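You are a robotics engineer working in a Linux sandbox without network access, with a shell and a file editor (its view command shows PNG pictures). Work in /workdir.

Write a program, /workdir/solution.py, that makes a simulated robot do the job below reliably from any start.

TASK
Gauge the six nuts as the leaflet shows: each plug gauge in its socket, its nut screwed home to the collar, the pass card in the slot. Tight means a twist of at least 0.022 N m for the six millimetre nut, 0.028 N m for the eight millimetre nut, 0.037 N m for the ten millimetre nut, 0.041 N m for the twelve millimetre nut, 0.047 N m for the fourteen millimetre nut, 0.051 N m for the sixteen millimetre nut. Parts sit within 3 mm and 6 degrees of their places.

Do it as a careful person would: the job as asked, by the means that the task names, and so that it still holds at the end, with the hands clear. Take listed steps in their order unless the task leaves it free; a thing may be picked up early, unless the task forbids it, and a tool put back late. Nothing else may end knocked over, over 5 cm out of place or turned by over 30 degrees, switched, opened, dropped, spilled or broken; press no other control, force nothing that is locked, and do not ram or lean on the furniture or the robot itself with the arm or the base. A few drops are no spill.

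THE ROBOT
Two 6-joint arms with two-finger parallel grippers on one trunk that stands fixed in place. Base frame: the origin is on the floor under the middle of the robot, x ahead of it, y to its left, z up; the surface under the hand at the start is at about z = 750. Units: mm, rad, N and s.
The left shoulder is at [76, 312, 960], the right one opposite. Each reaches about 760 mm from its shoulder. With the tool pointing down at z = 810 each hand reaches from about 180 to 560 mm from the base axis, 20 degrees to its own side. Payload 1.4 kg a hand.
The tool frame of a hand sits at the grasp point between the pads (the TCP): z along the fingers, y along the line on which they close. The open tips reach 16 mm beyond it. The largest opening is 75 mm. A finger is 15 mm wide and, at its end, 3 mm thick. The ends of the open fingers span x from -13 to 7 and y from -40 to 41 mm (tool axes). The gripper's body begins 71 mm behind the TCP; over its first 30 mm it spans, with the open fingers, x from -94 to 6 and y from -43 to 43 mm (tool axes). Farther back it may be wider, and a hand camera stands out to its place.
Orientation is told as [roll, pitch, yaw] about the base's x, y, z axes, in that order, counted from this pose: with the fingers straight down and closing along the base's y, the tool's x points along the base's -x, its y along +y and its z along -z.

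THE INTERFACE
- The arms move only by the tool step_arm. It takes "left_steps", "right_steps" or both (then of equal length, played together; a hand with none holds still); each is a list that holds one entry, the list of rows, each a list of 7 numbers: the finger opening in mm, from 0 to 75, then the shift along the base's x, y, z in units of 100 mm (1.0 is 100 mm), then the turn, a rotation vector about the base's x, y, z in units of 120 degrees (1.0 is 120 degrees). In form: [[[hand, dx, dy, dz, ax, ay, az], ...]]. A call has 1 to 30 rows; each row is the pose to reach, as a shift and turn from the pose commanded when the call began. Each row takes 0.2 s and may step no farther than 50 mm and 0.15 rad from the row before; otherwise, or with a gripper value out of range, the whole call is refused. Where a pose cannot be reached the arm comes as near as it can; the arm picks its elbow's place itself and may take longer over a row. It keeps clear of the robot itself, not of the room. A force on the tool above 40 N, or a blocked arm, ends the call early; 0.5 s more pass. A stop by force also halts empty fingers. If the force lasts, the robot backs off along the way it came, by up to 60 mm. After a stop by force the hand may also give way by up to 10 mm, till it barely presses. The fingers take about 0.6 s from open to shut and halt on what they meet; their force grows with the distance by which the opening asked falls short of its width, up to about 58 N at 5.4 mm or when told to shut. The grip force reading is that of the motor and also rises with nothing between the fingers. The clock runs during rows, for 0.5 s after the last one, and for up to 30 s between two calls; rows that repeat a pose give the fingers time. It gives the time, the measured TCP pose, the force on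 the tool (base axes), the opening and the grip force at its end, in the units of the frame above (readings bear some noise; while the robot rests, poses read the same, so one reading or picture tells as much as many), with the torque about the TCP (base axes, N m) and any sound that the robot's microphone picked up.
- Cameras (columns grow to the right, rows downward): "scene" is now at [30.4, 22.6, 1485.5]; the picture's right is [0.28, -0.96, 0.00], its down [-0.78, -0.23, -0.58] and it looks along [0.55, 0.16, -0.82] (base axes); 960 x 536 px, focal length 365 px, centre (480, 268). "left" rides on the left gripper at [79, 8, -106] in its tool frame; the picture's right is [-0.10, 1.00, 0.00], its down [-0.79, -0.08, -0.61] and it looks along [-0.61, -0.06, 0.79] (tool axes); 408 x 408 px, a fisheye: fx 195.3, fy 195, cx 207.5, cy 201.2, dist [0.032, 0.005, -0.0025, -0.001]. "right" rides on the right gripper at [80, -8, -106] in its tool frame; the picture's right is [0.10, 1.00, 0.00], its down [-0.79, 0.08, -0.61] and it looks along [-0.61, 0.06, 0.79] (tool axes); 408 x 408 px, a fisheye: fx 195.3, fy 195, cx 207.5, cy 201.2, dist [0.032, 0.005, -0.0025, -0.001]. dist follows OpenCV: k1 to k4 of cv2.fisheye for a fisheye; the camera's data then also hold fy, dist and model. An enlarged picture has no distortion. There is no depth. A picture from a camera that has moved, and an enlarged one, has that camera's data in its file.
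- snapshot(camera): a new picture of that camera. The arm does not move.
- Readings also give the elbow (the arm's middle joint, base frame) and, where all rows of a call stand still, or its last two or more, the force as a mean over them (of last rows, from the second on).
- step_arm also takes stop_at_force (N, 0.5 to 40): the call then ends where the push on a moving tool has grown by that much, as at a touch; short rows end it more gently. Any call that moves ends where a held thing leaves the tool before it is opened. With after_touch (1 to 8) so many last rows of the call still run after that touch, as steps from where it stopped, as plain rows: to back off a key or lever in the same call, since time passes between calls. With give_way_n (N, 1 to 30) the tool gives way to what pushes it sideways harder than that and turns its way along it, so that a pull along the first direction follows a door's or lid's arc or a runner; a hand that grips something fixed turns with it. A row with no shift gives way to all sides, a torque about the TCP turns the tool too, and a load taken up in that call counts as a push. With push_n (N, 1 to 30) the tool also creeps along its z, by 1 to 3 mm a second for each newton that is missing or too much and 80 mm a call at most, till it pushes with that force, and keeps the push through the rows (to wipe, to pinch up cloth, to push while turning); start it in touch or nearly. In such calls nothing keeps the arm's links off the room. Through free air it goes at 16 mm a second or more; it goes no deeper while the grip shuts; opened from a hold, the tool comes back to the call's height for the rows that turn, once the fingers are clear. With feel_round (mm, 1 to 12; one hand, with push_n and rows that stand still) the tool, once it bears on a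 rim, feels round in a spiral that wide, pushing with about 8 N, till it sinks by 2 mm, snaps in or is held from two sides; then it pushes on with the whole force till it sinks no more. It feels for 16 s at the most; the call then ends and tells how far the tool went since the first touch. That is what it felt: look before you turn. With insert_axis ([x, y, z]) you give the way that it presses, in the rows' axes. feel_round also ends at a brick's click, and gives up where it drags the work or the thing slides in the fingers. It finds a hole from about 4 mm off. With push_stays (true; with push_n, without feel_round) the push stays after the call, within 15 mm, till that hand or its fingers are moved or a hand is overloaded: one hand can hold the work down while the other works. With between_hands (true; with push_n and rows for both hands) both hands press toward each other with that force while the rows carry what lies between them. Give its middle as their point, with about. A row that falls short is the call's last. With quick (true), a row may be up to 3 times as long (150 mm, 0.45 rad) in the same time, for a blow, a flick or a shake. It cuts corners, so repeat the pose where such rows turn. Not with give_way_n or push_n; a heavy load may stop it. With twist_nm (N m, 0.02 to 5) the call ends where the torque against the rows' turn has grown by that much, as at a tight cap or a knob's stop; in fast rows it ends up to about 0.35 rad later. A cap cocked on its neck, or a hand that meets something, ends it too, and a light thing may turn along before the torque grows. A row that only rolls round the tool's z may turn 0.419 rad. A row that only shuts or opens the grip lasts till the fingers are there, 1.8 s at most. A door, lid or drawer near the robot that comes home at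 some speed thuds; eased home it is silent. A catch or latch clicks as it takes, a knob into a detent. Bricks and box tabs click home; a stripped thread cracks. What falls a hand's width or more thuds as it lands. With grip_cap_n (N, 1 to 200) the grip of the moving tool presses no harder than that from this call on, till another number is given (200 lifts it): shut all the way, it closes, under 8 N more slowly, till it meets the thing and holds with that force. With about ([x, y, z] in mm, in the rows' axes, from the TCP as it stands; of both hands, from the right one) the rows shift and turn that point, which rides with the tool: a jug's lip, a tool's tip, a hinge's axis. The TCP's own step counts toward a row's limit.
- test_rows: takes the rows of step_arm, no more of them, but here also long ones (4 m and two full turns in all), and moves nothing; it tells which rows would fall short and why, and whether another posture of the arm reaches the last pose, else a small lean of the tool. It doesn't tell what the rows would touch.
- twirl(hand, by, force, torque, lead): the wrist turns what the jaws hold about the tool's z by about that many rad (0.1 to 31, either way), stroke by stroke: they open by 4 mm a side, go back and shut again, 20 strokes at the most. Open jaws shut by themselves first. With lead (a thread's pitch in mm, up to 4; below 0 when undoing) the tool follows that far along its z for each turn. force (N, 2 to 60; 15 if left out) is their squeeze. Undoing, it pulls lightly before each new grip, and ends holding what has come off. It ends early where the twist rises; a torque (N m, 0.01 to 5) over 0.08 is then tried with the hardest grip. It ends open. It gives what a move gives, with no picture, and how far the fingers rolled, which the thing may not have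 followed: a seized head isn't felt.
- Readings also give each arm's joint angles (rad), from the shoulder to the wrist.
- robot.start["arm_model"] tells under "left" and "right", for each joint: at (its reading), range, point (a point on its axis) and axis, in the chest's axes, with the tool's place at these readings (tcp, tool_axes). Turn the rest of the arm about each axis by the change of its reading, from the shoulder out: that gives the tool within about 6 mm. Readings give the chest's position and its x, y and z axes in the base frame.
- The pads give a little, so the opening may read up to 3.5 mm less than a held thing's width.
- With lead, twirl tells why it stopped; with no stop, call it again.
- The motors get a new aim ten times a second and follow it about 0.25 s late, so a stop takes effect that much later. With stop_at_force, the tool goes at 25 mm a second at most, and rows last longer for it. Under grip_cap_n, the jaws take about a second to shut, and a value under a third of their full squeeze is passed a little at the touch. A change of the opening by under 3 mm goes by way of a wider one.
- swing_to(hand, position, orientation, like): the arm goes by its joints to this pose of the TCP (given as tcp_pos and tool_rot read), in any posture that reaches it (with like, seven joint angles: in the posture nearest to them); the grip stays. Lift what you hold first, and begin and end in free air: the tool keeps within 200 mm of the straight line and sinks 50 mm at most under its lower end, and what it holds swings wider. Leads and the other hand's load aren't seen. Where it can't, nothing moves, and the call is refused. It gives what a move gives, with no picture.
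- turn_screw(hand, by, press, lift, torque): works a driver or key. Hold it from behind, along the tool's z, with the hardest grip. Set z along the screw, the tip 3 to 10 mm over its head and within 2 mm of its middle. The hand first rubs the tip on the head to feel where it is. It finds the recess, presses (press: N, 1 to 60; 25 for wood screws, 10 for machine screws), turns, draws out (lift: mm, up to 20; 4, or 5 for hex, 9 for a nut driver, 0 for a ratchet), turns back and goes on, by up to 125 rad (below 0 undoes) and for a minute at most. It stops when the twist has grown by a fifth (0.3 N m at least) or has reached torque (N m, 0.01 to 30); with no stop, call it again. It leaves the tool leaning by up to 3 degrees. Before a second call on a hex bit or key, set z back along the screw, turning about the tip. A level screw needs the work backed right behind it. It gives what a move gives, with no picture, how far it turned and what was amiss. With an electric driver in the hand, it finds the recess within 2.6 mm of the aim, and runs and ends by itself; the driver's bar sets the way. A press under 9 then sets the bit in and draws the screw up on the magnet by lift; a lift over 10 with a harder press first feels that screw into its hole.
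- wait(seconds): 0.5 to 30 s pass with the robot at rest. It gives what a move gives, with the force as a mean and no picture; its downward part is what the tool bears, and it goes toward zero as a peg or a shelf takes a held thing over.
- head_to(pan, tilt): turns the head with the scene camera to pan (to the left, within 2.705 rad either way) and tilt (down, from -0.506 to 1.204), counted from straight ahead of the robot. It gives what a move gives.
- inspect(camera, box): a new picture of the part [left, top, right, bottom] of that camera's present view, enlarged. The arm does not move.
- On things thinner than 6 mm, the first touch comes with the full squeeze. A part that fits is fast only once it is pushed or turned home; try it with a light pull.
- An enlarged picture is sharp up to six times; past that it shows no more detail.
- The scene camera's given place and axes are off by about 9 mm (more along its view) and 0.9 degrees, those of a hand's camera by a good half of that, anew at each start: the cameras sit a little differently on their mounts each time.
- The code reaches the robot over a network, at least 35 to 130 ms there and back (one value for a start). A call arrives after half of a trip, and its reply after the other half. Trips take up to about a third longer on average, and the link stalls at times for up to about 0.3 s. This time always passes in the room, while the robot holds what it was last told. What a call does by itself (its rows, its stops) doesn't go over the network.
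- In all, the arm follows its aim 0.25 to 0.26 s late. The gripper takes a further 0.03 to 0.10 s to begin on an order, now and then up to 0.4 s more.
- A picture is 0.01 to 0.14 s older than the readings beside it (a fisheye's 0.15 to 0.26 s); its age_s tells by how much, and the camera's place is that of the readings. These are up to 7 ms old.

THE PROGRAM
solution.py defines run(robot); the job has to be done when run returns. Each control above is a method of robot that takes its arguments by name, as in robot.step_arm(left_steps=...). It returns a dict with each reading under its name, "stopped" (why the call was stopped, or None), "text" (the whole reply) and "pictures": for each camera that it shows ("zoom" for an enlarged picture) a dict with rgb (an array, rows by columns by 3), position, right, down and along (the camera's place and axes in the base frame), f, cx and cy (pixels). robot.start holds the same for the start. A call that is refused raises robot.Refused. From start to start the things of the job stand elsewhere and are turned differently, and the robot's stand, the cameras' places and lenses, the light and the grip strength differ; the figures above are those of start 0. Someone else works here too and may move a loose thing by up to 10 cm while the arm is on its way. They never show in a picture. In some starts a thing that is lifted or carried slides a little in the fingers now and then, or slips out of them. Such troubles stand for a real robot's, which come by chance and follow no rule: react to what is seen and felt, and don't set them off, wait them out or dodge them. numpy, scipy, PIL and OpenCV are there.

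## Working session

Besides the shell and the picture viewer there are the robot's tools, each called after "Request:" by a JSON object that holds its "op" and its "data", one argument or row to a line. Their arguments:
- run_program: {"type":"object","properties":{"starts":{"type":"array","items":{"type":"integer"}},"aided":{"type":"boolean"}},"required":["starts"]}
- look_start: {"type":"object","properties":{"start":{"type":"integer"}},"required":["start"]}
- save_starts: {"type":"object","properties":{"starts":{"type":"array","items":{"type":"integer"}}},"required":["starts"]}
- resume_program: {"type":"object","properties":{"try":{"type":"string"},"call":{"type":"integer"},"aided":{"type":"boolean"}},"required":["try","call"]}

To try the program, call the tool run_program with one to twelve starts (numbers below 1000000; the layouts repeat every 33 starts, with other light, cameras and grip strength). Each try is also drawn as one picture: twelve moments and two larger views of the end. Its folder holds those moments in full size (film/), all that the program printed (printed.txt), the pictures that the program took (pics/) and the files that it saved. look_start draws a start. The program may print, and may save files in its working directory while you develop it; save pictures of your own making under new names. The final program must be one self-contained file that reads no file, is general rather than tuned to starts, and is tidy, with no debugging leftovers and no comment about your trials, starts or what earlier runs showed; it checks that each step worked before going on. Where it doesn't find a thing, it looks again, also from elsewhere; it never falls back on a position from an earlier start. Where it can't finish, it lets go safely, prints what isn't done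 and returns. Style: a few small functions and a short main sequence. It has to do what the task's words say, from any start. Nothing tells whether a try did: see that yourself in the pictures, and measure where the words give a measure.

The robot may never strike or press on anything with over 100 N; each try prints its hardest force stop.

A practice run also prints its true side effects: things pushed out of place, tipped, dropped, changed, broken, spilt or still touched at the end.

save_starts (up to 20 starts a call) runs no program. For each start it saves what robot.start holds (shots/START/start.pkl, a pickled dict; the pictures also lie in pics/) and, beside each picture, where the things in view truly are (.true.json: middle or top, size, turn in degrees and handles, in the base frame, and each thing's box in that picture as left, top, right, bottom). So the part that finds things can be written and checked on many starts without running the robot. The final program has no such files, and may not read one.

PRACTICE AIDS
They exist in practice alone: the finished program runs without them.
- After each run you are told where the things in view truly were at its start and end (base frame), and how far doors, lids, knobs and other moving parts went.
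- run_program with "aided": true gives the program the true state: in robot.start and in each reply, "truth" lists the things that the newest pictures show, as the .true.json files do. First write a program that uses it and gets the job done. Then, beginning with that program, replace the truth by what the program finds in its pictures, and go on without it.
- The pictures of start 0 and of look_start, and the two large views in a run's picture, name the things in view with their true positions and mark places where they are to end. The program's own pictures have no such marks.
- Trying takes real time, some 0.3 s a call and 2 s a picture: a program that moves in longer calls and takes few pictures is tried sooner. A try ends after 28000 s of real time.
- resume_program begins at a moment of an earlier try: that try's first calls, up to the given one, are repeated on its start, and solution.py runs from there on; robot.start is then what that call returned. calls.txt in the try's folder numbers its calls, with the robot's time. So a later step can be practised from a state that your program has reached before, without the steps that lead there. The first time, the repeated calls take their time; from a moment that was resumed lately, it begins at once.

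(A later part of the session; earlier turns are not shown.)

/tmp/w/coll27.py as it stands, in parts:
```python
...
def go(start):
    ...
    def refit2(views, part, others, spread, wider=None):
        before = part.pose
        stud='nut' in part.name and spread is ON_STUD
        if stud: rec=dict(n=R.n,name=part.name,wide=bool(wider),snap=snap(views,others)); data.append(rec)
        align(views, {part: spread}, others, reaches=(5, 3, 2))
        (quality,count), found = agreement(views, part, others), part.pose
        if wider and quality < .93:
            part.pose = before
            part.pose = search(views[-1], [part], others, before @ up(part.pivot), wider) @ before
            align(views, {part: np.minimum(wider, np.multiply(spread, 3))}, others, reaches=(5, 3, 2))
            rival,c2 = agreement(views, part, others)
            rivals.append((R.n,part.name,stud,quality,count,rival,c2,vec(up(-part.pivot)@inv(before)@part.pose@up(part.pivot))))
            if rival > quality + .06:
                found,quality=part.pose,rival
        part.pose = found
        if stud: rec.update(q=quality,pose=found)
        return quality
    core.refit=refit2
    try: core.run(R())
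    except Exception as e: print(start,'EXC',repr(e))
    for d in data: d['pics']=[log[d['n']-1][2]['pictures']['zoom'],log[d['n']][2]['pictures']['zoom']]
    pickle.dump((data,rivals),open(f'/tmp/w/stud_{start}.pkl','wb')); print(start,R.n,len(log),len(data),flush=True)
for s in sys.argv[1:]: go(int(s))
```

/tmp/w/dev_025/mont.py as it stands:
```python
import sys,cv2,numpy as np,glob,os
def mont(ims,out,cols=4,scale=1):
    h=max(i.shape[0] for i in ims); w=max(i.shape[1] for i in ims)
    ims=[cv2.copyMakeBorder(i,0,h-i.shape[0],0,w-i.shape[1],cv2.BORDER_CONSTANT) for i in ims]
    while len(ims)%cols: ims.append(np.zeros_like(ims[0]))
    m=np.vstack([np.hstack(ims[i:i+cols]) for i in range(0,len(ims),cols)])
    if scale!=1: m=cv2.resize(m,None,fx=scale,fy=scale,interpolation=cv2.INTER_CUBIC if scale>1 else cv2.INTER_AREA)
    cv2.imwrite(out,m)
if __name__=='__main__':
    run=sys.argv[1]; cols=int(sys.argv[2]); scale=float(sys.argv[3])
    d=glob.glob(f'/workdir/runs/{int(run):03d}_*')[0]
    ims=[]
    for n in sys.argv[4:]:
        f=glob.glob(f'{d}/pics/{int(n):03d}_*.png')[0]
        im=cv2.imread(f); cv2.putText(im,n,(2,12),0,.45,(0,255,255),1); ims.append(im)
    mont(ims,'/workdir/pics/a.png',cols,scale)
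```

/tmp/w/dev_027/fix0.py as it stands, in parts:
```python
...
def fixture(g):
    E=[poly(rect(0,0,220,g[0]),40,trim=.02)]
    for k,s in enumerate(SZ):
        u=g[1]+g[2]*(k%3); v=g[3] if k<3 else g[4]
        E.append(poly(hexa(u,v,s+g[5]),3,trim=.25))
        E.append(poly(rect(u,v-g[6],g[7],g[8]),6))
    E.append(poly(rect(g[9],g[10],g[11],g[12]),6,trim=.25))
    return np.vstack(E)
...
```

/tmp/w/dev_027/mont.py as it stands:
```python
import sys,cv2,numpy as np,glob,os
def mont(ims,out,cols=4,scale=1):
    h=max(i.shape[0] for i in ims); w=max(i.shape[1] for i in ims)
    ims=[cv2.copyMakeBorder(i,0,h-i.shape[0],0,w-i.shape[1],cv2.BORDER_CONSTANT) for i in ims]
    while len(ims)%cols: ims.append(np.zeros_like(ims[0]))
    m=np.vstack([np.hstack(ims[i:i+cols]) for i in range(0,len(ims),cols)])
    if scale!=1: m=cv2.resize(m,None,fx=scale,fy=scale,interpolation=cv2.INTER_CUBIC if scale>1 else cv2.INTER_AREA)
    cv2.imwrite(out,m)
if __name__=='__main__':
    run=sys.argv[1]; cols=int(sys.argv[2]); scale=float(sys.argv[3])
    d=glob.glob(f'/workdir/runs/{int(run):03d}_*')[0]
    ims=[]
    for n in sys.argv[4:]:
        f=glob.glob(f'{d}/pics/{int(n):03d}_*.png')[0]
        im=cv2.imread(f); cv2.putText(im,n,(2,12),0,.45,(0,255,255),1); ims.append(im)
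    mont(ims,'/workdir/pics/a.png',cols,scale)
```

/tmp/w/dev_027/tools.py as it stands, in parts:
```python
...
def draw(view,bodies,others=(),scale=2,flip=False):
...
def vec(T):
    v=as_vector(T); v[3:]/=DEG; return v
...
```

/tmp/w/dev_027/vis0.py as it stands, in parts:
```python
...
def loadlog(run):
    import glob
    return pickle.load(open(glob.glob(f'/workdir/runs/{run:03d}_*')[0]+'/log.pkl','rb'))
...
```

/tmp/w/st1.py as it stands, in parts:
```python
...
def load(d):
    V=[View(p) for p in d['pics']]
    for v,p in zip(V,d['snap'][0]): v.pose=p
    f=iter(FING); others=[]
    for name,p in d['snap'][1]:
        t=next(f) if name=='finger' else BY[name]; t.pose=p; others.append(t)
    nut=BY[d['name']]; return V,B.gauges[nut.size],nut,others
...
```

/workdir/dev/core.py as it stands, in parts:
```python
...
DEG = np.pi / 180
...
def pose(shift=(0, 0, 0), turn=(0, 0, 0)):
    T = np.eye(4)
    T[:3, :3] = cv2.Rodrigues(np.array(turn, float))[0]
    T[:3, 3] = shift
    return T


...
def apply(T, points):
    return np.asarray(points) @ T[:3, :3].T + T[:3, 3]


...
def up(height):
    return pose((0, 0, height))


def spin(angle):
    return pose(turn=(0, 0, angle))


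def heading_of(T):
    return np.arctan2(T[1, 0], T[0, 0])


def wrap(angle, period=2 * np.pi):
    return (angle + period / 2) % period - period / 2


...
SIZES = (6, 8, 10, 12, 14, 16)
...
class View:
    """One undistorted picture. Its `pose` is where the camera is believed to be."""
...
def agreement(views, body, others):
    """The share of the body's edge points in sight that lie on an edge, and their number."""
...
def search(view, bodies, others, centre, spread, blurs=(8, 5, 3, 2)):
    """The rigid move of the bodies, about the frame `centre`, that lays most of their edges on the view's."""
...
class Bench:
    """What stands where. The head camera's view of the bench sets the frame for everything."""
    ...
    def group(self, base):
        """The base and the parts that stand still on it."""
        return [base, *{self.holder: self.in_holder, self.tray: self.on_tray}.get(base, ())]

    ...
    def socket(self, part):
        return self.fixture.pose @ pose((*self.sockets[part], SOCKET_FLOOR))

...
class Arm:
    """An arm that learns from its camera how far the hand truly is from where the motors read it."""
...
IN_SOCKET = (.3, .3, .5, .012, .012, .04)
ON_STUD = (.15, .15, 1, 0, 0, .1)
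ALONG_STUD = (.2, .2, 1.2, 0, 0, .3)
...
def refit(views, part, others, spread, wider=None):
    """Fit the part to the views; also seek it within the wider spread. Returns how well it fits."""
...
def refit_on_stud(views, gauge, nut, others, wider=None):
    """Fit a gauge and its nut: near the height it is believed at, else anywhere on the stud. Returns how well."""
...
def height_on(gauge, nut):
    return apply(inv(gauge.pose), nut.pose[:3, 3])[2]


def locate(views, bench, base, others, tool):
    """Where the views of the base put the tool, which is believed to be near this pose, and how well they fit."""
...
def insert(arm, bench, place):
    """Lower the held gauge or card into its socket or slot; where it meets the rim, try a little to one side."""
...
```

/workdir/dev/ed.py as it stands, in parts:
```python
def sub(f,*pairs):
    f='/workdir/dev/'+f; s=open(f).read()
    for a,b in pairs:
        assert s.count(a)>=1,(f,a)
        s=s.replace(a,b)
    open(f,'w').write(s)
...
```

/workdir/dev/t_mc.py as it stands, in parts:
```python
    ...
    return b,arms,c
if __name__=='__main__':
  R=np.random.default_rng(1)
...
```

```bash
cd /tmp/w; cat > o321.py <<'E'
import sys,json; sys.path.insert(0,'/workdir/dev')
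from tools import *
from PIL import Image
def pic(D,n):
    j=json.load(open(f'/workdir/runs/{D}/pics/{n:03d}_zoom.json')); j['rgb']=np.array(Image.open(f'/workdir/runs/{D}/pics/{n:03d}_zoom.png').convert('RGB')); return View(j)
def world(x,y,nuts=SIZES):
    b=Bench(None); b.fixture.pose=pose((x+22,y-80,750),(0,0,-90*DEG))
    for s,g in b.gauges.items(): g.pose=b.socket(g); b.fitted.append(g)
    for s in nuts:
        n=b.nuts[s]; n.pose=pose(apply(b.gauges[s].pose,(0,0,68))); b.fitted.append(n)
    return b
def views(D,a,b,base=None):
    base=base or b.fixture
    V=[pic(D,a),pic(D,a+1)]
    for v in V: v.on_hand=inv(V[0].pose)@v.pose
    T=V[0].pose; best=None; things=[t for t in b.things if t.pose is not None]
    for k in range(8):
        V[0].pose=T
        mv=search(V[0],[t for t in b.group(base) if t.pose is not None],things,T@up(130),np.repeat((10,.04),3),(9,5,3,2))
        seen,q=locate(V,b,base,things,inv(mv)@T)
        if best is None or q>best[0]: best=q,seen
        if q>.85: break
    for v in V: v.pose=best[1]@v.on_hand
    return V,best[0]
if __name__=='__main__':
  ims=[]
  for a in (1492,1516,1532,1540):
    b=world(416,140); V,q=views('030_start321',a,b); g=b.gauges[10]; g0=g.pose; print(a,'fix q',round(q,2))
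    for d in (-8,-6,-3,0,3,6,8):
        g.pose=g0@spin(d*DEG); q=refit(V,g,b.things,IN_SOCKET); v=vec(inv(g0)@g.pose); q2=refit(V,g,b.things,IN_SOCKET); print('  ',d,round(q,2),v,round(q2,2),vec(inv(g0)@g.pose)[5],agreement(V,g,b.things)[1])
    ims.append(np.vstack([cv2.resize(np.uint8(V[1].image[...,::-1]),(450,450)),cv2.resize(draw(V[1],[g],b.things,1.5),(450,450))]))
  cv2.imwrite('/tmp/w/a.png',np.hstack(ims))
E
python3 o321.py
```

```text
1492 fix q 0.91
   -8 0.9 [ 0.1   0.01 -0.09  0.14  0.04 -5.99] 0.91 -5.801233988941408 88
   -6 0.91 [ 0.1   0.02 -0.1   0.14  0.03 -5.79] 0.9 -5.78751007171054 88
   -3 0.9 [ 0.11  0.03 -0.12  0.14 -0.   -5.53] 0.9 -5.754120898460802 88
   0 0.9 [ 0.08  0.03 -0.12  0.13  0.   -5.09] 0.9 -5.693651101941433 88
   3 0.9 [ 0.04  0.01 -0.13  0.12  0.   -4.42] 0.9 -5.674964690889376 88
   6 0.82 [-0.03 -0.01 -0.12  0.11  0.01 -3.23] 0.9 -5.554178158139466 88
   8 0.72 [-0.1  -0.05 -0.09  0.11  0.01 -1.45] 0.9 -5.278163113938491 88
1516 fix q 0.92
   -8 0.94 [ 0.1  -0.02 -0.03  0.28  0.04 -5.35] 0.96 -5.105185019132624 90
   -6 0.93 [ 0.11 -0.01 -0.04  0.28  0.02 -5.16] 0.97 -5.093804428765891 90
   -3 0.97 [ 0.1  -0.01 -0.06  0.28  0.01 -4.78] 0.97 -5.041699990049588 90
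   0 0.94 [ 0.07 -0.   -0.09  0.25  0.01 -4.39] 0.97 -5.00692529170929 90
   3 0.96 [ 0.06 -0.   -0.11  0.24  0.   -3.96] 0.97 -4.94256574787042 90
   6 0.95 [ 0.03 -0.01 -0.13  0.22 -0.02 -3.2 ] 0.96 -4.818478131912073 90
   8 0.84 [-0.02 -0.02 -0.15  0.2  -0.05 -1.77] 0.96 -4.600880382567365 90
1532 fix q 0.91
   -8 0.94 [ 0.14  0.02 -0.05  0.19  0.05 -6.11] 0.93 -5.905284450332295 90
   -6 0.94 [ 0.15  0.02 -0.06  0.19  0.04 -5.94] 0.93 -5.901764595307674 90
   -3 0.93 [ 0.14  0.03 -0.08  0.18  0.02 -5.57] 0.93 -5.840678508485413 90
   0 0.92 [ 0.13  0.04 -0.1   0.17 -0.   -5.09] 0.93 -5.762570534987231 90
   3 0.92 [ 0.1   0.04 -0.11  0.16 -0.02 -4.47] 0.93 -5.723832988690308 90
   6 0.86 [ 0.03  0.01 -0.11  0.14  0.   -3.45] 0.93 -5.603380061656529 90
   8 0.74 [-0.08 -0.03 -0.12  0.11  0.02 -0.98] 0.93 -5.205996750879993 90
1540 fix q 0.88
   -8 0.56 [ 0.04 -0.04 -0.06  0.22  0.16 -7.77] 0.56 -7.733630348359119 88
   -6 0.57 [ 0.08  0.01 -0.11  0.17  0.16 -6.85] 0.56 -7.3317050193633335 88
   -3 0.72 [ 0.2   0.1  -0.08 -0.07  0.37 -1.66] 0.7 -0.8912682295250189 88
   0 0.69 [ 0.25  0.12 -0.07  0.01  0.29 -0.26] 0.68 -0.4742138498277238 88
   3 0.88 [ 0.08  0.02 -0.13  0.19  0.1   5.16] 0.88 5.670800057926055 74
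   6 0.89 [-0.   -0.05 -0.11  0.2   0.14  6.31] 0.89 6.331189275933833 90
   8 0.89 [-0.01 -0.05 -0.12  0.19  0.13  6.51] 0.89 6.36053998019375 90
```

View /tmp/w/a.png

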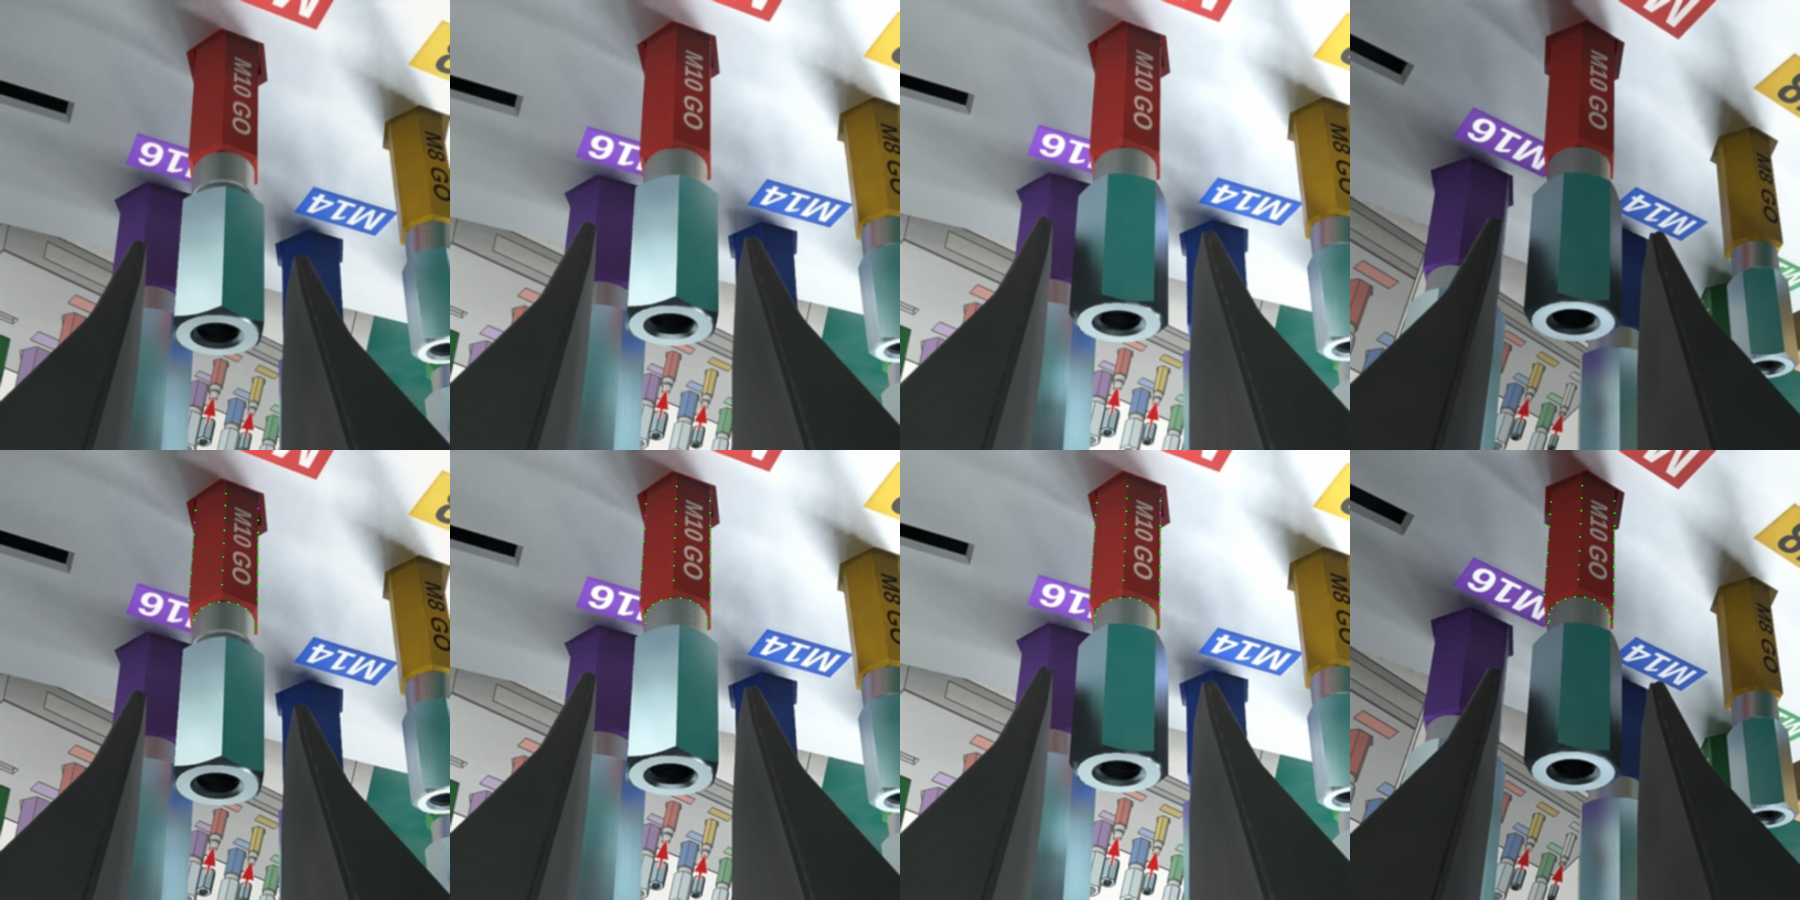

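```bash
cd /tmp/w; cat > o321b.py <<'E'
from o321 import *
import time
log=loadlog(27,23); arm=Arm(type('R',(),dict(start=log[0][2])),'left')
for a in (1516,1532,1540):
    b=world(416,140); V,q=views('030_start321',a,b); g,n=b.gauges[10],b.nuts[10]; 
    tool=V[1].pose@inv(arm.camera); F=arm.fingers
    def put(T):
        for f,s in zip(F,(1,-1)): f.pose=T@pose((0,s*30.7/2,0))
    put(tool); tool=search(V[0],F,[],tool,(4,4,4,.01,.01,.01),(12,6,3,2))@tool; put(tool)
    others=b.things+F; hand=np.arctan2(-tool[0,1],tool[1,1]); print(a,'hand heading',round(hand/DEG,1))
    g.pose=g.pose@spin((6 if a==1540 else -5.5)*DEG); refit(V,g,others,IN_SOCKET); g0=g.pose
    for d in range(-30,30,10):
        n.pose=g0@up(68)@spin(hand+d*DEG-heading_of(g0)); t=time.time(); q=refit(V,n,others,ON_STUD); t=time.time()-t
        print('   start',d,'q %.2f'%q,agreement(V,n,others)[1],'to hand %.1f'%(wrap(heading_of(n.pose)-hand,60*DEG)/DEG),'to gauge %.1f'%(wrap(heading_of(n.pose)-heading_of(g0),60*DEG)/DEG),'h %.2f'%(height_on(g,n)-68),'t %.2f'%t)
    out=[]
    for k in range(10):
        g.pose=g0; n.pose=g0@up(68)@spin(hand-heading_of(g0)); q=refit_on_stud(V,g,n,others,ALONG_STUD); out.append('%.2f/%.0f'%(q,wrap(heading_of(n.pose)-hand,60*DEG)/DEG))
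    print('  ',*out)
E
python3 o321b.py
```

```text
1516 hand heading 26.1
   start -30 q 0.94 220 to hand -9.8 to gauge -8.6 h 0.63 t 0.02
   start -20 q 0.94 220 to hand -9.8 to gauge -8.6 h 0.63 t 0.02
   start -10 q 0.93 220 to hand -9.7 to gauge -8.5 h 0.64 t 0.02
   start 0 q 0.94 220 to hand -9.6 to gauge -8.4 h 0.64 t 0.02
   start 10 q 0.75 198 to hand -2.4 to gauge -1.2 h 0.67 t 0.02
   start 20 q 0.61 220 to hand 4.5 to gauge 5.6 h 0.67 t 0.02
   0.93/-9 0.93/-9 0.93/-9 0.93/-9 0.93/-9 0.93/-9 0.93/-9 0.93/-9 0.93/-9 0.93/-9
1532 hand heading 25.3
   start -30 q 0.94 222 to hand 15.2 to gauge 16.4 h 0.21 t 0.02
   start -20 q 0.70 224 to hand -22.6 to gauge -21.4 h 0.21 t 0.02
   start -10 q 0.64 220 to hand -12.2 to gauge -10.9 h 0.24 t 0.02
   start 0 q 0.92 224 to hand 14.5 to gauge 15.8 h 0.20 t 0.02
   start 10 q 0.92 224 to hand 14.6 to gauge 15.8 h 0.20 t 0.02
   start 20 q 0.93 222 to hand 14.8 to gauge 16.0 h 0.20 t 0.02
   0.93/15 0.93/15 0.93/15 0.93/15 0.93/15 0.93/15 0.93/15 0.93/15 0.93/15 0.93/15
1540 hand heading 37.9
   start -30 q 0.69 220 to hand 25.0 to gauge 26.6 h 0.21 t 0.02
   start -20 q 0.75 224 to hand -21.1 to gauge -19.5 h 0.25 t 0.02
   start -10 q 0.68 224 to hand -17.8 to gauge -16.2 h 0.26 t 0.02
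   start 0 q 0.93 224 to hand 12.9 to gauge 14.5 h 0.20 t 0.02
   start 10 q 0.93 224 to hand 13.0 to gauge 14.6 h 0.20 t 0.02
   start 20 q 0.94 224 to hand 13.2 to gauge 14.8 h 0.20 t 0.02
   0.93/13 0.93/13 0.93/13 0.93/13 0.93/13 0.93/13 0.93/13 0.93/13 0.93/13 0.93/13
```

```bash
cd /tmp/w; cat > o321c.py <<'E'
from o321 import *
D='030_start321'
j=json.load(open(f'/workdir/runs/{D}/pics/1532_zoom.json')); print(j)
for a in (1429,1434,1463,1492,1516,1532,1540):
    v=pic(D,a); w=pic(D,a+1); print(a,v.pose[:3,3].round(1),'bearing of camera from stud %.1f'%(np.arctan2(30-v.pose[1,3],416-v.pose[0,3])/DEG))
L=[l.split() for l in open(f'/workdir/runs/{D}/calls.txt')]
print(' '.join(f"{l[0]}:{float(l[1])-float(k[1]):.1f}{l[3][0]}" for k,l in zip(L[1419:1475],L[1420:1476])))
E
python3 o321c.py; grep -n "" /workdir/runs/027_start23/dbg.txt | grep -A14 -B14 "grip (0, 6" | sed -n 1,70p | cut -c1-220
```

```text
{'position': [305.1, -6.2, 915.9], 'right': [-0.3654, 0.9292, -0.0558], 'down': [0.4184, 0.2175, 0.8819], 'along': [0.8315, 0.2988, -0.4682], 'f': 250.3, 'cx': 194.8, 'cy': 347.7, 'age_s': 0.181}
1429 [304.9  -5.7 965.4] bearing of camera from stud 17.8
1434 [304.6  -5.4 924.4] bearing of camera from stud 17.6
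1463 [305.9  -7.1 920.5] bearing of camera from stud 18.6
1492 [306.2  -6.8 920.1] bearing of camera from stud 18.5
1516 [306.4  -6.9 916. ] bearing of camera from stud 18.6
1532 [305.1  -6.2 915.9] bearing of camera from stud 18.1
1540 [316.5 -30.2 916.8] bearing of camera from stud 31.2
1421:0.1i 1422:0.1i 1423:2.9s 1424:2.8s 1425:3.0s 1426:3.6s 1427:2.8s 1428:2.8s 1429:2.8s 1430:2.7s 1431:2.8s 1432:2.8s 1433:2.6s 1434:2.8s 1435:2.8s 1436:2.8s 1437:2.8s 1438:2.9s 1439:3.3s 1440:2.8s 1441:3.3s 1442:2.7s 1443:1.4s 1444:1.1w 1445:0.1i 1446:0.1i 1447:3.2s 1448:2.1s 1449:1.0s 1450:1.0s 1451:1.0s 1452:1.0s 1453:3.2s 1454:2.2s 1455:1.0s 1456:1.0s 1457:1.4s 1458:1.5s 1459:1.4s 1460:1.1w 1461:0.1i 1462:0.1i 1463:2.9s 1464:2.2s 1465:1.0s 1466:1.5s 1467:1.4s 1468:1.1w 1469:0.1i 1470:0.1i 1471:1.3s 1472:1.2s 1473:1.0s 1474:1.0s 1475:0.5t 1476:4.6s
1:22   sight l fixture [-1.3 -13.0 0.1 0.2 -2.4 1.3] q0.89 n612
2:28   sight r fixture [9.0 -3.7 -1.9 -0.8 0.5 -0.5] q0.95 n622
3:30 PLAN M16 gauge right lean 48 h 46 calls 1 t 53.6
4:35   sight r holder [3.4 0.7 0.5 -0.0 0.9 0.1] q0.97 n201
5:35     refit M16 gauge q0.94 [0.1 -0.0 0.0 0.0 0.1 -0.3] at [486.3 121.0 796.0] 
6:37   settle 2 [0.7 -1.5 -0.7 0.0 -0.1 0.1] trim [1.8 -0.9 12.7 -10.9 -0.6 -5.2]
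7:40   sight r holder [0.9 0.3 -0.1 -0.0 0.0 0.0] q0.95 n155
8:40     refit M16 gauge q0.83 [0.0 -0.0 -0.0 0.0 -0.1 -0.4] at [486.4 120.9 796.0] 
9:42   settle 1 [0.0 -0.0 -0.1 0.2 0.0 0.1] trim [1.8 -1.3 20.0 -16.7 -3.4 -5.8]
10:43   grip (0, 60) gap 20.4 [-0.5 0.4 -0.0 -0.1 -0.1 0.0]
11:47   rise 35 [-0.7 -0.2 1.7 -0.5 0.6 0.0] gap 20.4
12:51     refit M16 gauge q0.88 [0.8 -0.5 0.3 0.2 -0.6 0.0] at [514.7 -123.7 930.6] 
13:51   sight r fixture [2.1 1.0 -0.2 -0.3 0.0 0.1] q0.99 n338
14:54   settle 3 [-1.2 -0.3 -1.2 0.1 0.1 0.2] trim [-1.8 -3.9 -3.2 -19.5 -0.0 -0.2]
15:57     refit M16 gauge q0.99 [0.5 -0.3 -0.2 0.1 -0.6 0.0] at [520.4 -125.8 835.2] 
16:57   sight r fixture [-0.3 -0.5 -0.5 -0.1 -0.1 0.0] q0.96 n362
17:60   settle 3 [0.7 -0.6 0.2 -0.0 0.0 -0.0] trim [0.1 1.7 -11.7 -18.8 -1.7 -1.1]
18:72   lower 12 [0.2 0.4 0.4 -0.0 0.2 0.1] lag [5.2 1.8 4.6]
19:74   grip (31,) gap 31.4 [1.8 0.3 1.2 0.1 -0.5 -0.1]
20:78   rise 30 [-0.2 -0.4 -0.7 0.0 -0.1 -0.3] gap 31.4
21:81   sight r fixture [-0.4 -0.8 -0.1 -0.0 -0.0 0.0] q0.96 n331
22:81     refit M16 gauge q0.84 [-0.1 -0.0 -0.0 -0.0 -0.6 -0.8] at [520.4 -125.4 797.0] 
23:84 PLAN M14 gauge left lean 36 h 52 calls 3 t 40.5
24:88   sight l holder [-0.3 -2.7 -5.5 -0.2 -0.2 0.1] q0.98 n340
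25:88     refit M14 gauge q0.89 [-0.0 0.1 0.0 0.1 0.2 0.9] at [431.6 124.4 796.0] 
26:91   settle 3 [0.2 -0.6 -1.3 -0.1 0.2 0.2] trim [-0.0 4.1 -1.9 -4.3 -0.4 4.2]
27:95   sight l holder [-0.7 -0.2 -0.4 0.0 -0.0 0.0] q0.90 n287
28:95     refit M14 gauge q0.94 [-0.1 0.1 -0.0 0.1 0.0 -0.0] at [431.5 124.4 796.0] 
29:97   settle 1 [0.7 -0.5 -0.5 0.1 0.1 0.3] trim [-1.0 7.1 1.2 -4.8 1.0 0.9]
30:98   grip (0, 60) gap 18.1 [-0.2 -0.0 -0.5 -0.1 -0.1 -0.0]
31:102   rise 35 [-2.8 1.2 -1.2 0.3 0.8 0.0] gap 18.1
32:106     refit M14 gauge q0.93 [0.5 -0.4 0.1 -0.0 -1.2 -0.0] at [521.8 -69.0 937.0] 
33:106   sight l fixture [1.8 1.5 1.5 -0.0 0.1 0.2] q0.83 n304
34:108   settle 2 [-0.1 0.2 -1.6 0.0 0.1 0.0] trim [2.1 3.9 -16.0 -1.9 -0.1 -0.3]
35:111     refit M14 gauge q0.97 [-0.1 0.3 -0.3 0.0 -0.1 0.0] at [520.9 -69.4 834.4] 
36:111   sight l fixture [-0.4 0.4 -0.1 0.0 -0.1 0.0] q0.92 n374
37:112   settle 1 [-0.2 0.8 -0.5 -0.1 0.1 -0.0] trim [2.1 3.9 -16.0 -1.9 -0.1 -0.3]
38:124   lower 12 [0.5 -0.2 -0.8 -0.1 -0.0 -0.1] lag [3.2 -4.0 0.7]
39:126   grip (29,) gap 29.2 [3.4 -2.6 2.8 -0.5 -0.7 0.0]
40:130   rise 30 [0.0 -0.1 0.2 -0.0 -0.2 -0.1] gap 29.2
41:133   sight l fixture [-0.3 0.6 -0.1 -0.0 -0.1 -0.0] q0.89 n382
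42:133     refit M14 gauge q0.91 [-0.1 0.1 -0.1 0.0 -0.3 -0.2] at [520.3 -69.9 796.9] 
43:134 PLAN M12 gauge left lean 32 h 52 calls 1 t 176.0
44:139   sight l holder [-0.1 2.4 0.6 0.1 0.1 -0.0] q0.78 n250
45:139     refit M12 gauge q0.67 [0.0 0.8 0.0 -0.2 0.2 -0.3] at [541.8 118.0 795.4] 
46:141   settle 2 [-1.2 -0.1 -1.5 0.1 0.4 -0.1] trim [0.2 11.1 -12.0 5.3 0.5 0.5]
47:144   sight l holder [-0.3 -0.2 -1.6 -0.1 -0.1 0.0] q0.81 n221
48:144     refit M12 gauge q0.89 [-0.2 -0.5 0.0 0.0 -0.1 -0.1] at [541.2 117.7 795.4] 
49:146   settle 1 [-0.6 -0.1 0.9 0.1 0.1 -0.0] trim [-0.6 5.3 -1.0 -1.4 -0.3 0.8]
50:147   grip (0, 60) gap 16.3 [0.2 0.1 -0.5 -0.0 -0.2 0.1]
51:151   rise 35 [-2.0 0.2 -1.3 -0.0 0.3 -0.1] gap 16.3
52:155     refit M12 gauge q0.92 [0.4 -0.4 -0.2 0.1 -1.2 -0.0] at [518.4 -18.3 938.5] 
53:155   sight l fixture [1.6 -2.0 0.4 -0.3 -0.4 0.0] q0.78 n344
54:158   settle 3 [-0.1 -0.8 -1.2 -0.0 0.3 -0.3] trim [3.2 0.5 -1.3 -8.5 -6.8 -3.8]
55:161     refit M12 gauge q0.96 [-0.0 0.1 0.0 0.1 0.2 -0.0] at [521.7 -16.0 834.1] 
56:161   sight l fixture [-1.3 0.6 0.8 -0.0 -0.1 0.0] q0.83 n368
57:168   settle 7 [-0.4 0.4 -0.4 -0.0 0.1 -0.1] trim [1.6 -7.6 0.5 -10.4 -0.8 0.4]
58:181   lower 13 [1.1 0.1 0.3 -0.3 -0.1 0.5] lag [2.9 -1.4 -0.9]
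59:183   grip (27,) gap 27.4 [1.6 0.0 0.8 0.0 -0.5 0.1]
60:187   rise 30 [-0.7 0.7 -0.3 0.2 0.2 0.1] gap 27.4
61:190   sight l fixture [-0.0 0.2 -0.2 0.0 0.0 -0.0] q0.84 n352
62:190     refit M12 gauge q0.88 [-0.1 -0.3 -0.2 0.2 -0.0 0.9] at [519.9 -15.5 796.1] 
63:193 PLAN M10 gauge right lean 32 h 52 calls 3 t 121.1
64:198   sight r holder [-1.5 0.7 1.9 0.1 0.1 -0.1] q0.95 n368
65:198     refit M10 gauge q0.88 [-0.1 -0.0 0.0 -0.0 0.1 0.7] at [482.5 65.1 794.7] 
66:200   settle 2 [-0.3 -0.5 0.8 0.2 -0.1 0.1] trim [1.1 6.3 -6.9 5.9 -0.1 0.6]
67:203   sight r holder [-0.2 -0.4 0.1 0.0 0.0 -0.0] q0.95 n314
68:203     refit M10 gauge q0.89 [-0.2 0.1 0.0 0.1 0.2 0.6] at [482.4 65.2 794.8] 
69:205   settle 1 [0.2 -0.7 -0.3 -0.2 0.1 0.0] trim [0.3 12.1 -7.8 4.9 1.4 2.0]
70:206   grip (0, 60) gap 14.1 [-0.3 0.4 -0.4 -0.0 0.1 0.3]
```

```bash
cd /workdir/runs; grep -B22 -A8 "grip (0, 6.0" 027_start23/dbg.txt | tail -75 | cut -c1-200; python3 - <<'E'
import re
L=[l.split() for l in open('/workdir/runs/027_start23/calls.txt')]
ns=[int(l.split()[0]) for l in open('/workdir/runs/027_start23/dbg.txt') if 'grip (0, 6.0' in l]
for n in ns: print(n,' '.join(f"{l[0]}:{float(l[1])-float(k[1]):.1f}{l[3][0]}" for k,l in zip(L[n-14:n+6],L[n-13:n+7])))
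E
```

```text
1136   THREAD_LEFT -0.13
1137   settle 1 [0.6 0.6 0.1 0.4 0.2 0.2] trim [0.2 4.6 0.6 0.2 0.8 4.2]
1138   grip (0, 6.0) gap 9.2 [-0.2 -0.2 -2.2 -0.2 -0.1 -0.0]
1140   grip (22.6,) gap 22.2 [-0.1 -0.3 0.1 -0.2 0.0 0.2]
1143   sight l fixture [-0.1 0.0 -0.9 -0.0 0.1 0.0] q0.89 n390
1143     refit M6 gauge q0.92 [-0.1 -0.1 -0.0 -0.2 0.1 2.5] at [459.8 -15.4 794.2] 
1143     refit M6 nut q0.93 [0.1 0.0 0.4 -0.0 0.0 2.3] at [459.6 -15.1 833.9] 
1143   THREAD_LEFT 0.22
1146   rise 25 [-0.6 -0.2 -0.9 0.1 0.2 -0.1] gap 22.2
1149 PLAN M8 nut right lean 24 h 21 calls 3 t 1517.6
1153   sight r tray [-0.1 0.7 -1.6 0.1 -0.1 0.0] q1.00 n263
--
1327     refit M8 gauge q0.95 [-0.0 -0.0 0.0 0.0 -0.0 2.7] at [460.3 -70.5 795.1] 
1327     refit M8 nut q0.94 [0.4 0.0 -0.2 0.0 0.0 -30.3] at [460.8 -70.5 837.4] 
1327   THREAD_LEFT 0.42
1329   grip (0, 12) gap 12.9 [-0.9 -0.6 1.7 -0.1 0.3 0.2]
1333   stroke 1 start [-1.3 0.0 -4.5 -0.3 0.4 0.1] end [-2.2 -0.0 -1.1 0.0 0.8 0.6] [12.9, 12.9, 12.9, 12.9] [0.03, 0.08, 0.05, 0.04] False
1335   grip (0, 12) gap 12.6 [0.2 -1.0 -0.2 0.1 0.3 -0.0]
1339   stroke 1 start [-0.8 2.0 2.8 0.1 -0.3 0.4] end [0.6 0.1 2.0 0.1 0.1 0.7] [12.6, 12.6, 12.6, 12.6] [0.05, 0.04, 0.06, 0.11] False
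1341   grip (0, 12) gap 12.9 [0.1 0.1 -1.2 -0.1 0.2 0.3]
1343   stroke 1 start [-0.1 -0.8 0.9 0.2 0.1 -0.0] end [0.8 -0.4 -0.8 -0.1 0.3 1.2] [13.3, 14.1] [0.14, 0.22] True
1344   grip (26.08,) gap 26.3 [-0.3 0.5 0.2 0.2 -0.0 0.6]
1347   sight r fixture [0.1 0.7 0.1 -0.0 -0.0 -0.0] q0.91 n291
1347     refit M8 gauge q0.87 [-0.0 -0.1 -0.0 0.1 -0.2 -2.3] at [460.3 -70.7 795.1] 
1347     refit M8 nut q0.98 [-0.1 0.1 0.4 -0.0 0.0 20.9] at [460.2 -70.8 837.3] 
1347   THREAD_LEFT 0.37
1349   grip (0, 12) gap 12.9 [-0.5 -0.1 -1.9 0.0 0.4 0.2]
1351   stroke 1 start [-0.2 1.5 1.5 -0.1 -0.0 0.2] end [-0.1 0.7 -0.7 0.2 0.0 1.3] [13.3, 14.4] [0.19, 0.11] True
1352   grip (26.08,) gap 26.3 [-0.2 -0.2 -0.0 -0.3 -0.0 -0.5]
1355   sight r fixture [0.1 -0.1 -0.0 -0.0 0.0 -0.0] q0.91 n305
1355     refit M8 gauge q0.92 [0.0 0.1 -0.0 0.0 0.1 1.6] at [460.3 -70.6 795.1] 
1355     refit M8 nut q0.98 [0.4 0.1 -0.3 -0.0 0.0 -33.1] at [460.7 -70.4 837.0] 
1355   THREAD_LEFT 0.1
1357   settle 2 [-1.0 -0.3 -0.1 -0.1 0.1 0.1] trim [4.9 16.3 -18.3 3.4 -2.4 -3.1]
1358   grip (0, 6.0) gap 12.9 [0.4 0.4 -0.4 0.1 -0.1 -0.0]
1360   grip (26.08,) gap 25.9 [0.4 -0.9 -0.3 0.0 -0.0 -0.1]
1363   sight r fixture [0.3 -0.8 -0.1 0.1 -0.0 0.1] q0.96 n315
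1363     refit M8 gauge q0.93 [0.0 -0.0 0.0 -0.1 -0.0 0.5] at [460.3 -70.5 795.1] 
1363     refit M8 nut q0.96 [-0.0 0.0 0.2 -0.0 -0.0 2.4] at [460.3 -70.5 837.3] 
1363   THREAD_LEFT 0.28
1366   rise 25 [-1.0 -0.6 1.3 0.1 0.1 0.0] gap 25.9
1367 PLAN M10 nut right lean 20 h 24 calls 1 t 2196.4
1371   sight r tray [0.5 -0.1 -1.3 0.2 -0.4 0.1] q0.96 n267
--
1526   grip (30.72,) gap 30.7 [-0.0 -0.0 -0.2 -0.0 0.0 -0.0]
1529   sight r fixture [-0.1 0.0 0.0 -0.0 0.0 0.0] q0.93 n314
1529     refit M10 gauge q0.97 [0.0 -0.0 0.0 -0.1 0.1 0.8] at [460.7 -125.4 795.6] 
1529     refit M10 nut q0.96 [0.0 -0.1 0.0 -0.0 -0.0 0.2] at [460.8 -125.5 840.4] 
1529   THREAD_LEFT 0.56
1531   grip (0, 12) gap 16.6 [0.6 0.3 -0.6 0.2 -0.1 0.3]
1535   stroke 1 start [-0.9 1.3 -0.7 -0.1 0.2 0.1] end [1.1 -0.4 -1.3 0.3 -0.1 0.7] [16.6, 16.6, 16.6, 16.6] [0.06, 0.07, 0.09, 0.1] False
1537   grip (0, 12) gap 16.6 [0.3 -0.1 -0.0 -0.0 -0.2 0.1]
1539   stroke 1 start [-0.7 0.3 -1.0 0.0 0.4 0.3] end [0.3 0.0 -1.2 -0.0 -0.1 1.3] [17.4, 18.9] [0.19, 0.16] True
1540   grip (30.72,) gap 30.7 [-0.1 0.3 -0.0 0.2 -0.0 -0.4]
1543   sight r fixture [-0.1 0.9 0.2 0.0 -0.0 -0.0] q0.93 n340
1543     refit M10 gauge q0.84 [-0.0 -0.0 -0.1 0.0 -0.2 -0.8] at [460.7 -125.5 795.5] 
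1543     refit M10 nut q0.92 [0.3 0.0 -0.2 0.0 0.0 23.0] at [460.8 -125.4 839.8] 
1543   THREAD_LEFT 0.09
1545   grip (0, 12) gap 16.6 [-0.5 -0.5 -1.1 0.1 0.2 0.1]
1546   stroke 1 start [-0.3 1.5 2.0 0.1 -0.2 0.2] end [-0.3 -0.7 0.8 -0.0 -0.1 1.6] [17.8] [0.25] True
1547   grip (30.72,) gap 31.1 [-0.4 0.2 -1.0 0.2 0.2 -0.8]
1550   sight r fixture [-0.5 0.8 0.0 -0.0 -0.1 -0.1] q0.96 n334
1550     refit M10 gauge q0.89 [0.0 -0.1 -0.1 0.0 -0.0 0.9] at [460.7 -125.6 795.4] 
1550     refit M10 nut q0.92 [0.2 -0.0 0.1 -0.0 -0.0 -46.3] at [460.7 -125.5 839.8] 
1550   THREAD_LEFT 0.15
1551   settle 1 [0.7 0.3 0.7 -0.1 -0.1 0.0] trim [6.7 11.4 -6.1 -3.7 -3.1 -2.1]
1552   grip (0, 6.0) gap 17.0 [-1.2 0.3 -1.5 0.2 0.2 0.1]
1554   grip (30.72,) gap 31.1 [0.2 -0.4 0.0 0.1 -0.1 0.5]
1557   sight r fixture [0.6 -0.6 -0.5 0.1 0.0 0.0] q0.96 n367
1557     refit M10 gauge q0.90 [0.0 -0.0 -0.0 0.1 0.1 1.3] at [460.8 -125.6 795.4] 
1557     refit M10 nut q0.94 [0.0 0.0 0.2 -0.0 0.0 1.9] at [460.8 -125.7 839.9] 
1557   THREAD_LEFT 0.31
1560   rise 25 [-1.1 -0.3 0.5 0.0 -0.1 0.1] gap 31.1
1561 PLAN pass card right lean 28 h 50 calls 1 t 2538.7
1572   sight r holder [1.3 -0.9 -0.6 -0.2 -0.1 -0.0] q0.94 n307
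544 532:1.2w 533:0.1i 534:0.1i 535:4.4s 536:2.7s 537:1.5s 538:1.5s 539:1.1w 540:0.1i 541:0.1i 542:1.9s 543:1.0s 544:2.2s 545:1.2s 546:1.4s 547:1.2w 548:0.1i 549:0.1i 550:1.5s 551:1.0s
556 544:2.2s 545:1.2s 546:1.4s 547:1.2w 548:0.1i 549:0.1i 550:1.5s 551:1.0s 552:1.0s 553:1.1s 554:1.0s 555:1.3s 556:2.7s 557:1.3s 558:1.8s 559:1.1w 560:0.1i 561:0.2i 562:1.1s 563:1.2s
741 729:0.1i 730:3.0s 731:2.3s 732:1.5s 733:1.5s 734:1.4s 735:1.2w 736:0.1i 737:0.1i 738:2.0s 739:1.0s 740:1.0s 741:2.4s 742:1.5s 743:1.8s 744:1.1w 745:0.2i 746:0.1i 747:1.4s 748:1.0s
927 915:1.6s 916:1.4s 917:1.1w 918:0.1i 919:0.2i 920:1.9s 921:1.0s 922:1.1s 923:1.0s 924:1.0s 925:1.0s 926:1.0s 927:2.3s 928:1.2s 929:1.4s 930:1.1w 931:0.2i 932:0.1i 933:1.4s 934:1.2s
1138 1126:1.1w 1127:0.1i 1128:0.1i 1129:5.1s 1130:2.5s 1131:1.0s 1132:1.5s 1133:1.5s 1134:1.1w 1135:0.1i 1136:0.1i 1137:3.0s 1138:2.2s 1139:1.4s 1140:1.5s 1141:1.1w 1142:0.1i 1143:0.1i 1144:1.6s 1145:1.2s
1358 1346:0.1i 1347:0.2i 1348:4.4s 1349:2.0s 1350:1.0s 1351:1.5s 1352:1.5s 1353:1.1w 1354:0.1i 1355:0.2i 1356:2.7s 1357:1.0s 1358:2.3s 1359:1.2s 1360:1.8s 1361:1.1w 1362:0.2i 1363:0.1i 1364:1.2s 1365:1.2s
1552 1540:1.4s 1541:1.1w 1542:0.1i 1543:0.2i 1544:4.5s 1545:2.7s 1546:1.5s 1547:1.4s 1548:1.1w 1549:0.2i 1550:0.1i 1551:2.3s 1552:2.2s 1553:1.3s 1554:1.4s 1555:1.1w 1556:0.1i 1557:0.1i 1558:1.2s 1559:1.3s
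```

```bash
cd /tmp/w; cat /workdir/dev/tools.py | head -12; mkdir -p v029; cp /workdir/runs/029_start309/solution.py v029/core.py; cp /workdir/dev/mont.py v029/; sed "s#/workdir/dev#/tmp/w/v029#" /workdir/dev/tools.py > v029/tools.py
sed -e "s#/workdir/dev#/tmp/w/v029#" -e "s/stud='nut' in part.name and spread is ON_STUD/stud='nut' in part.name and spread is ON_TABLE/" -e "s#stud_{start}#tray_{start}#" coll27.py > coll27t.py
(time python3 coll27t.py 23 24 25 26 27 28 > ct1.txt 2>&1 & python3 coll27t.py 29 30 31 32 47 50 > ct2.txt 2>&1; wait); cat ct1.txt ct2.txt
```

```text
import pickle, glob, time, cv2, numpy as np
import core
from core import *
from mont import mont
np.set_printoptions(precision=2, suppress=True, linewidth=200)
def rundir(run,start=None):
    return glob.glob(f'/workdir/runs/{run:03d}_start{start if start is not None else "*"}')[0]
def loadlog(run,start=None): return pickle.load(open(rundir(run,start)+'/log.pkl','rb'))
def pictures(log):
    out=[];last=None
    for i,(n,k,r) in enumerate(log):
        if 't' in r: last=r
Mishap: the M8 nut is not where it was
All six nuts are gauged.
23 1630 1631 14
Mishap: the M8 nut is not where it was
All six nuts are gauged.
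24 1593 1594 14
All six nuts are gauged.
25 1609 1610 12
All six nuts are gauged.
26 1626 1627 12
All six nuts are gauged.
27 1582 1583 12
Mishap: the M6 nut is not where it was
All six nuts are gauged.
28 1612 1613 14
Mishap: the M8 nut is not where it was
All six nuts are gauged.
29 1664 1665 14
Mishap: the M8 nut is not where it was
All six nuts are gauged.
30 1615 1616 13
All six nuts are gauged.
31 1562 1563 12
Mishap: the M8 nut is not where it was
All six nuts are gauged.
32 1627 1628 13
Mishap: there is no room to move the M6 nut
All six nuts are gauged.
47 1600 1601 12
All six nuts are gauged.
50 1607 1608 12
real	8m27.362s
user	8m5.948s
sys	0m10.360s
```

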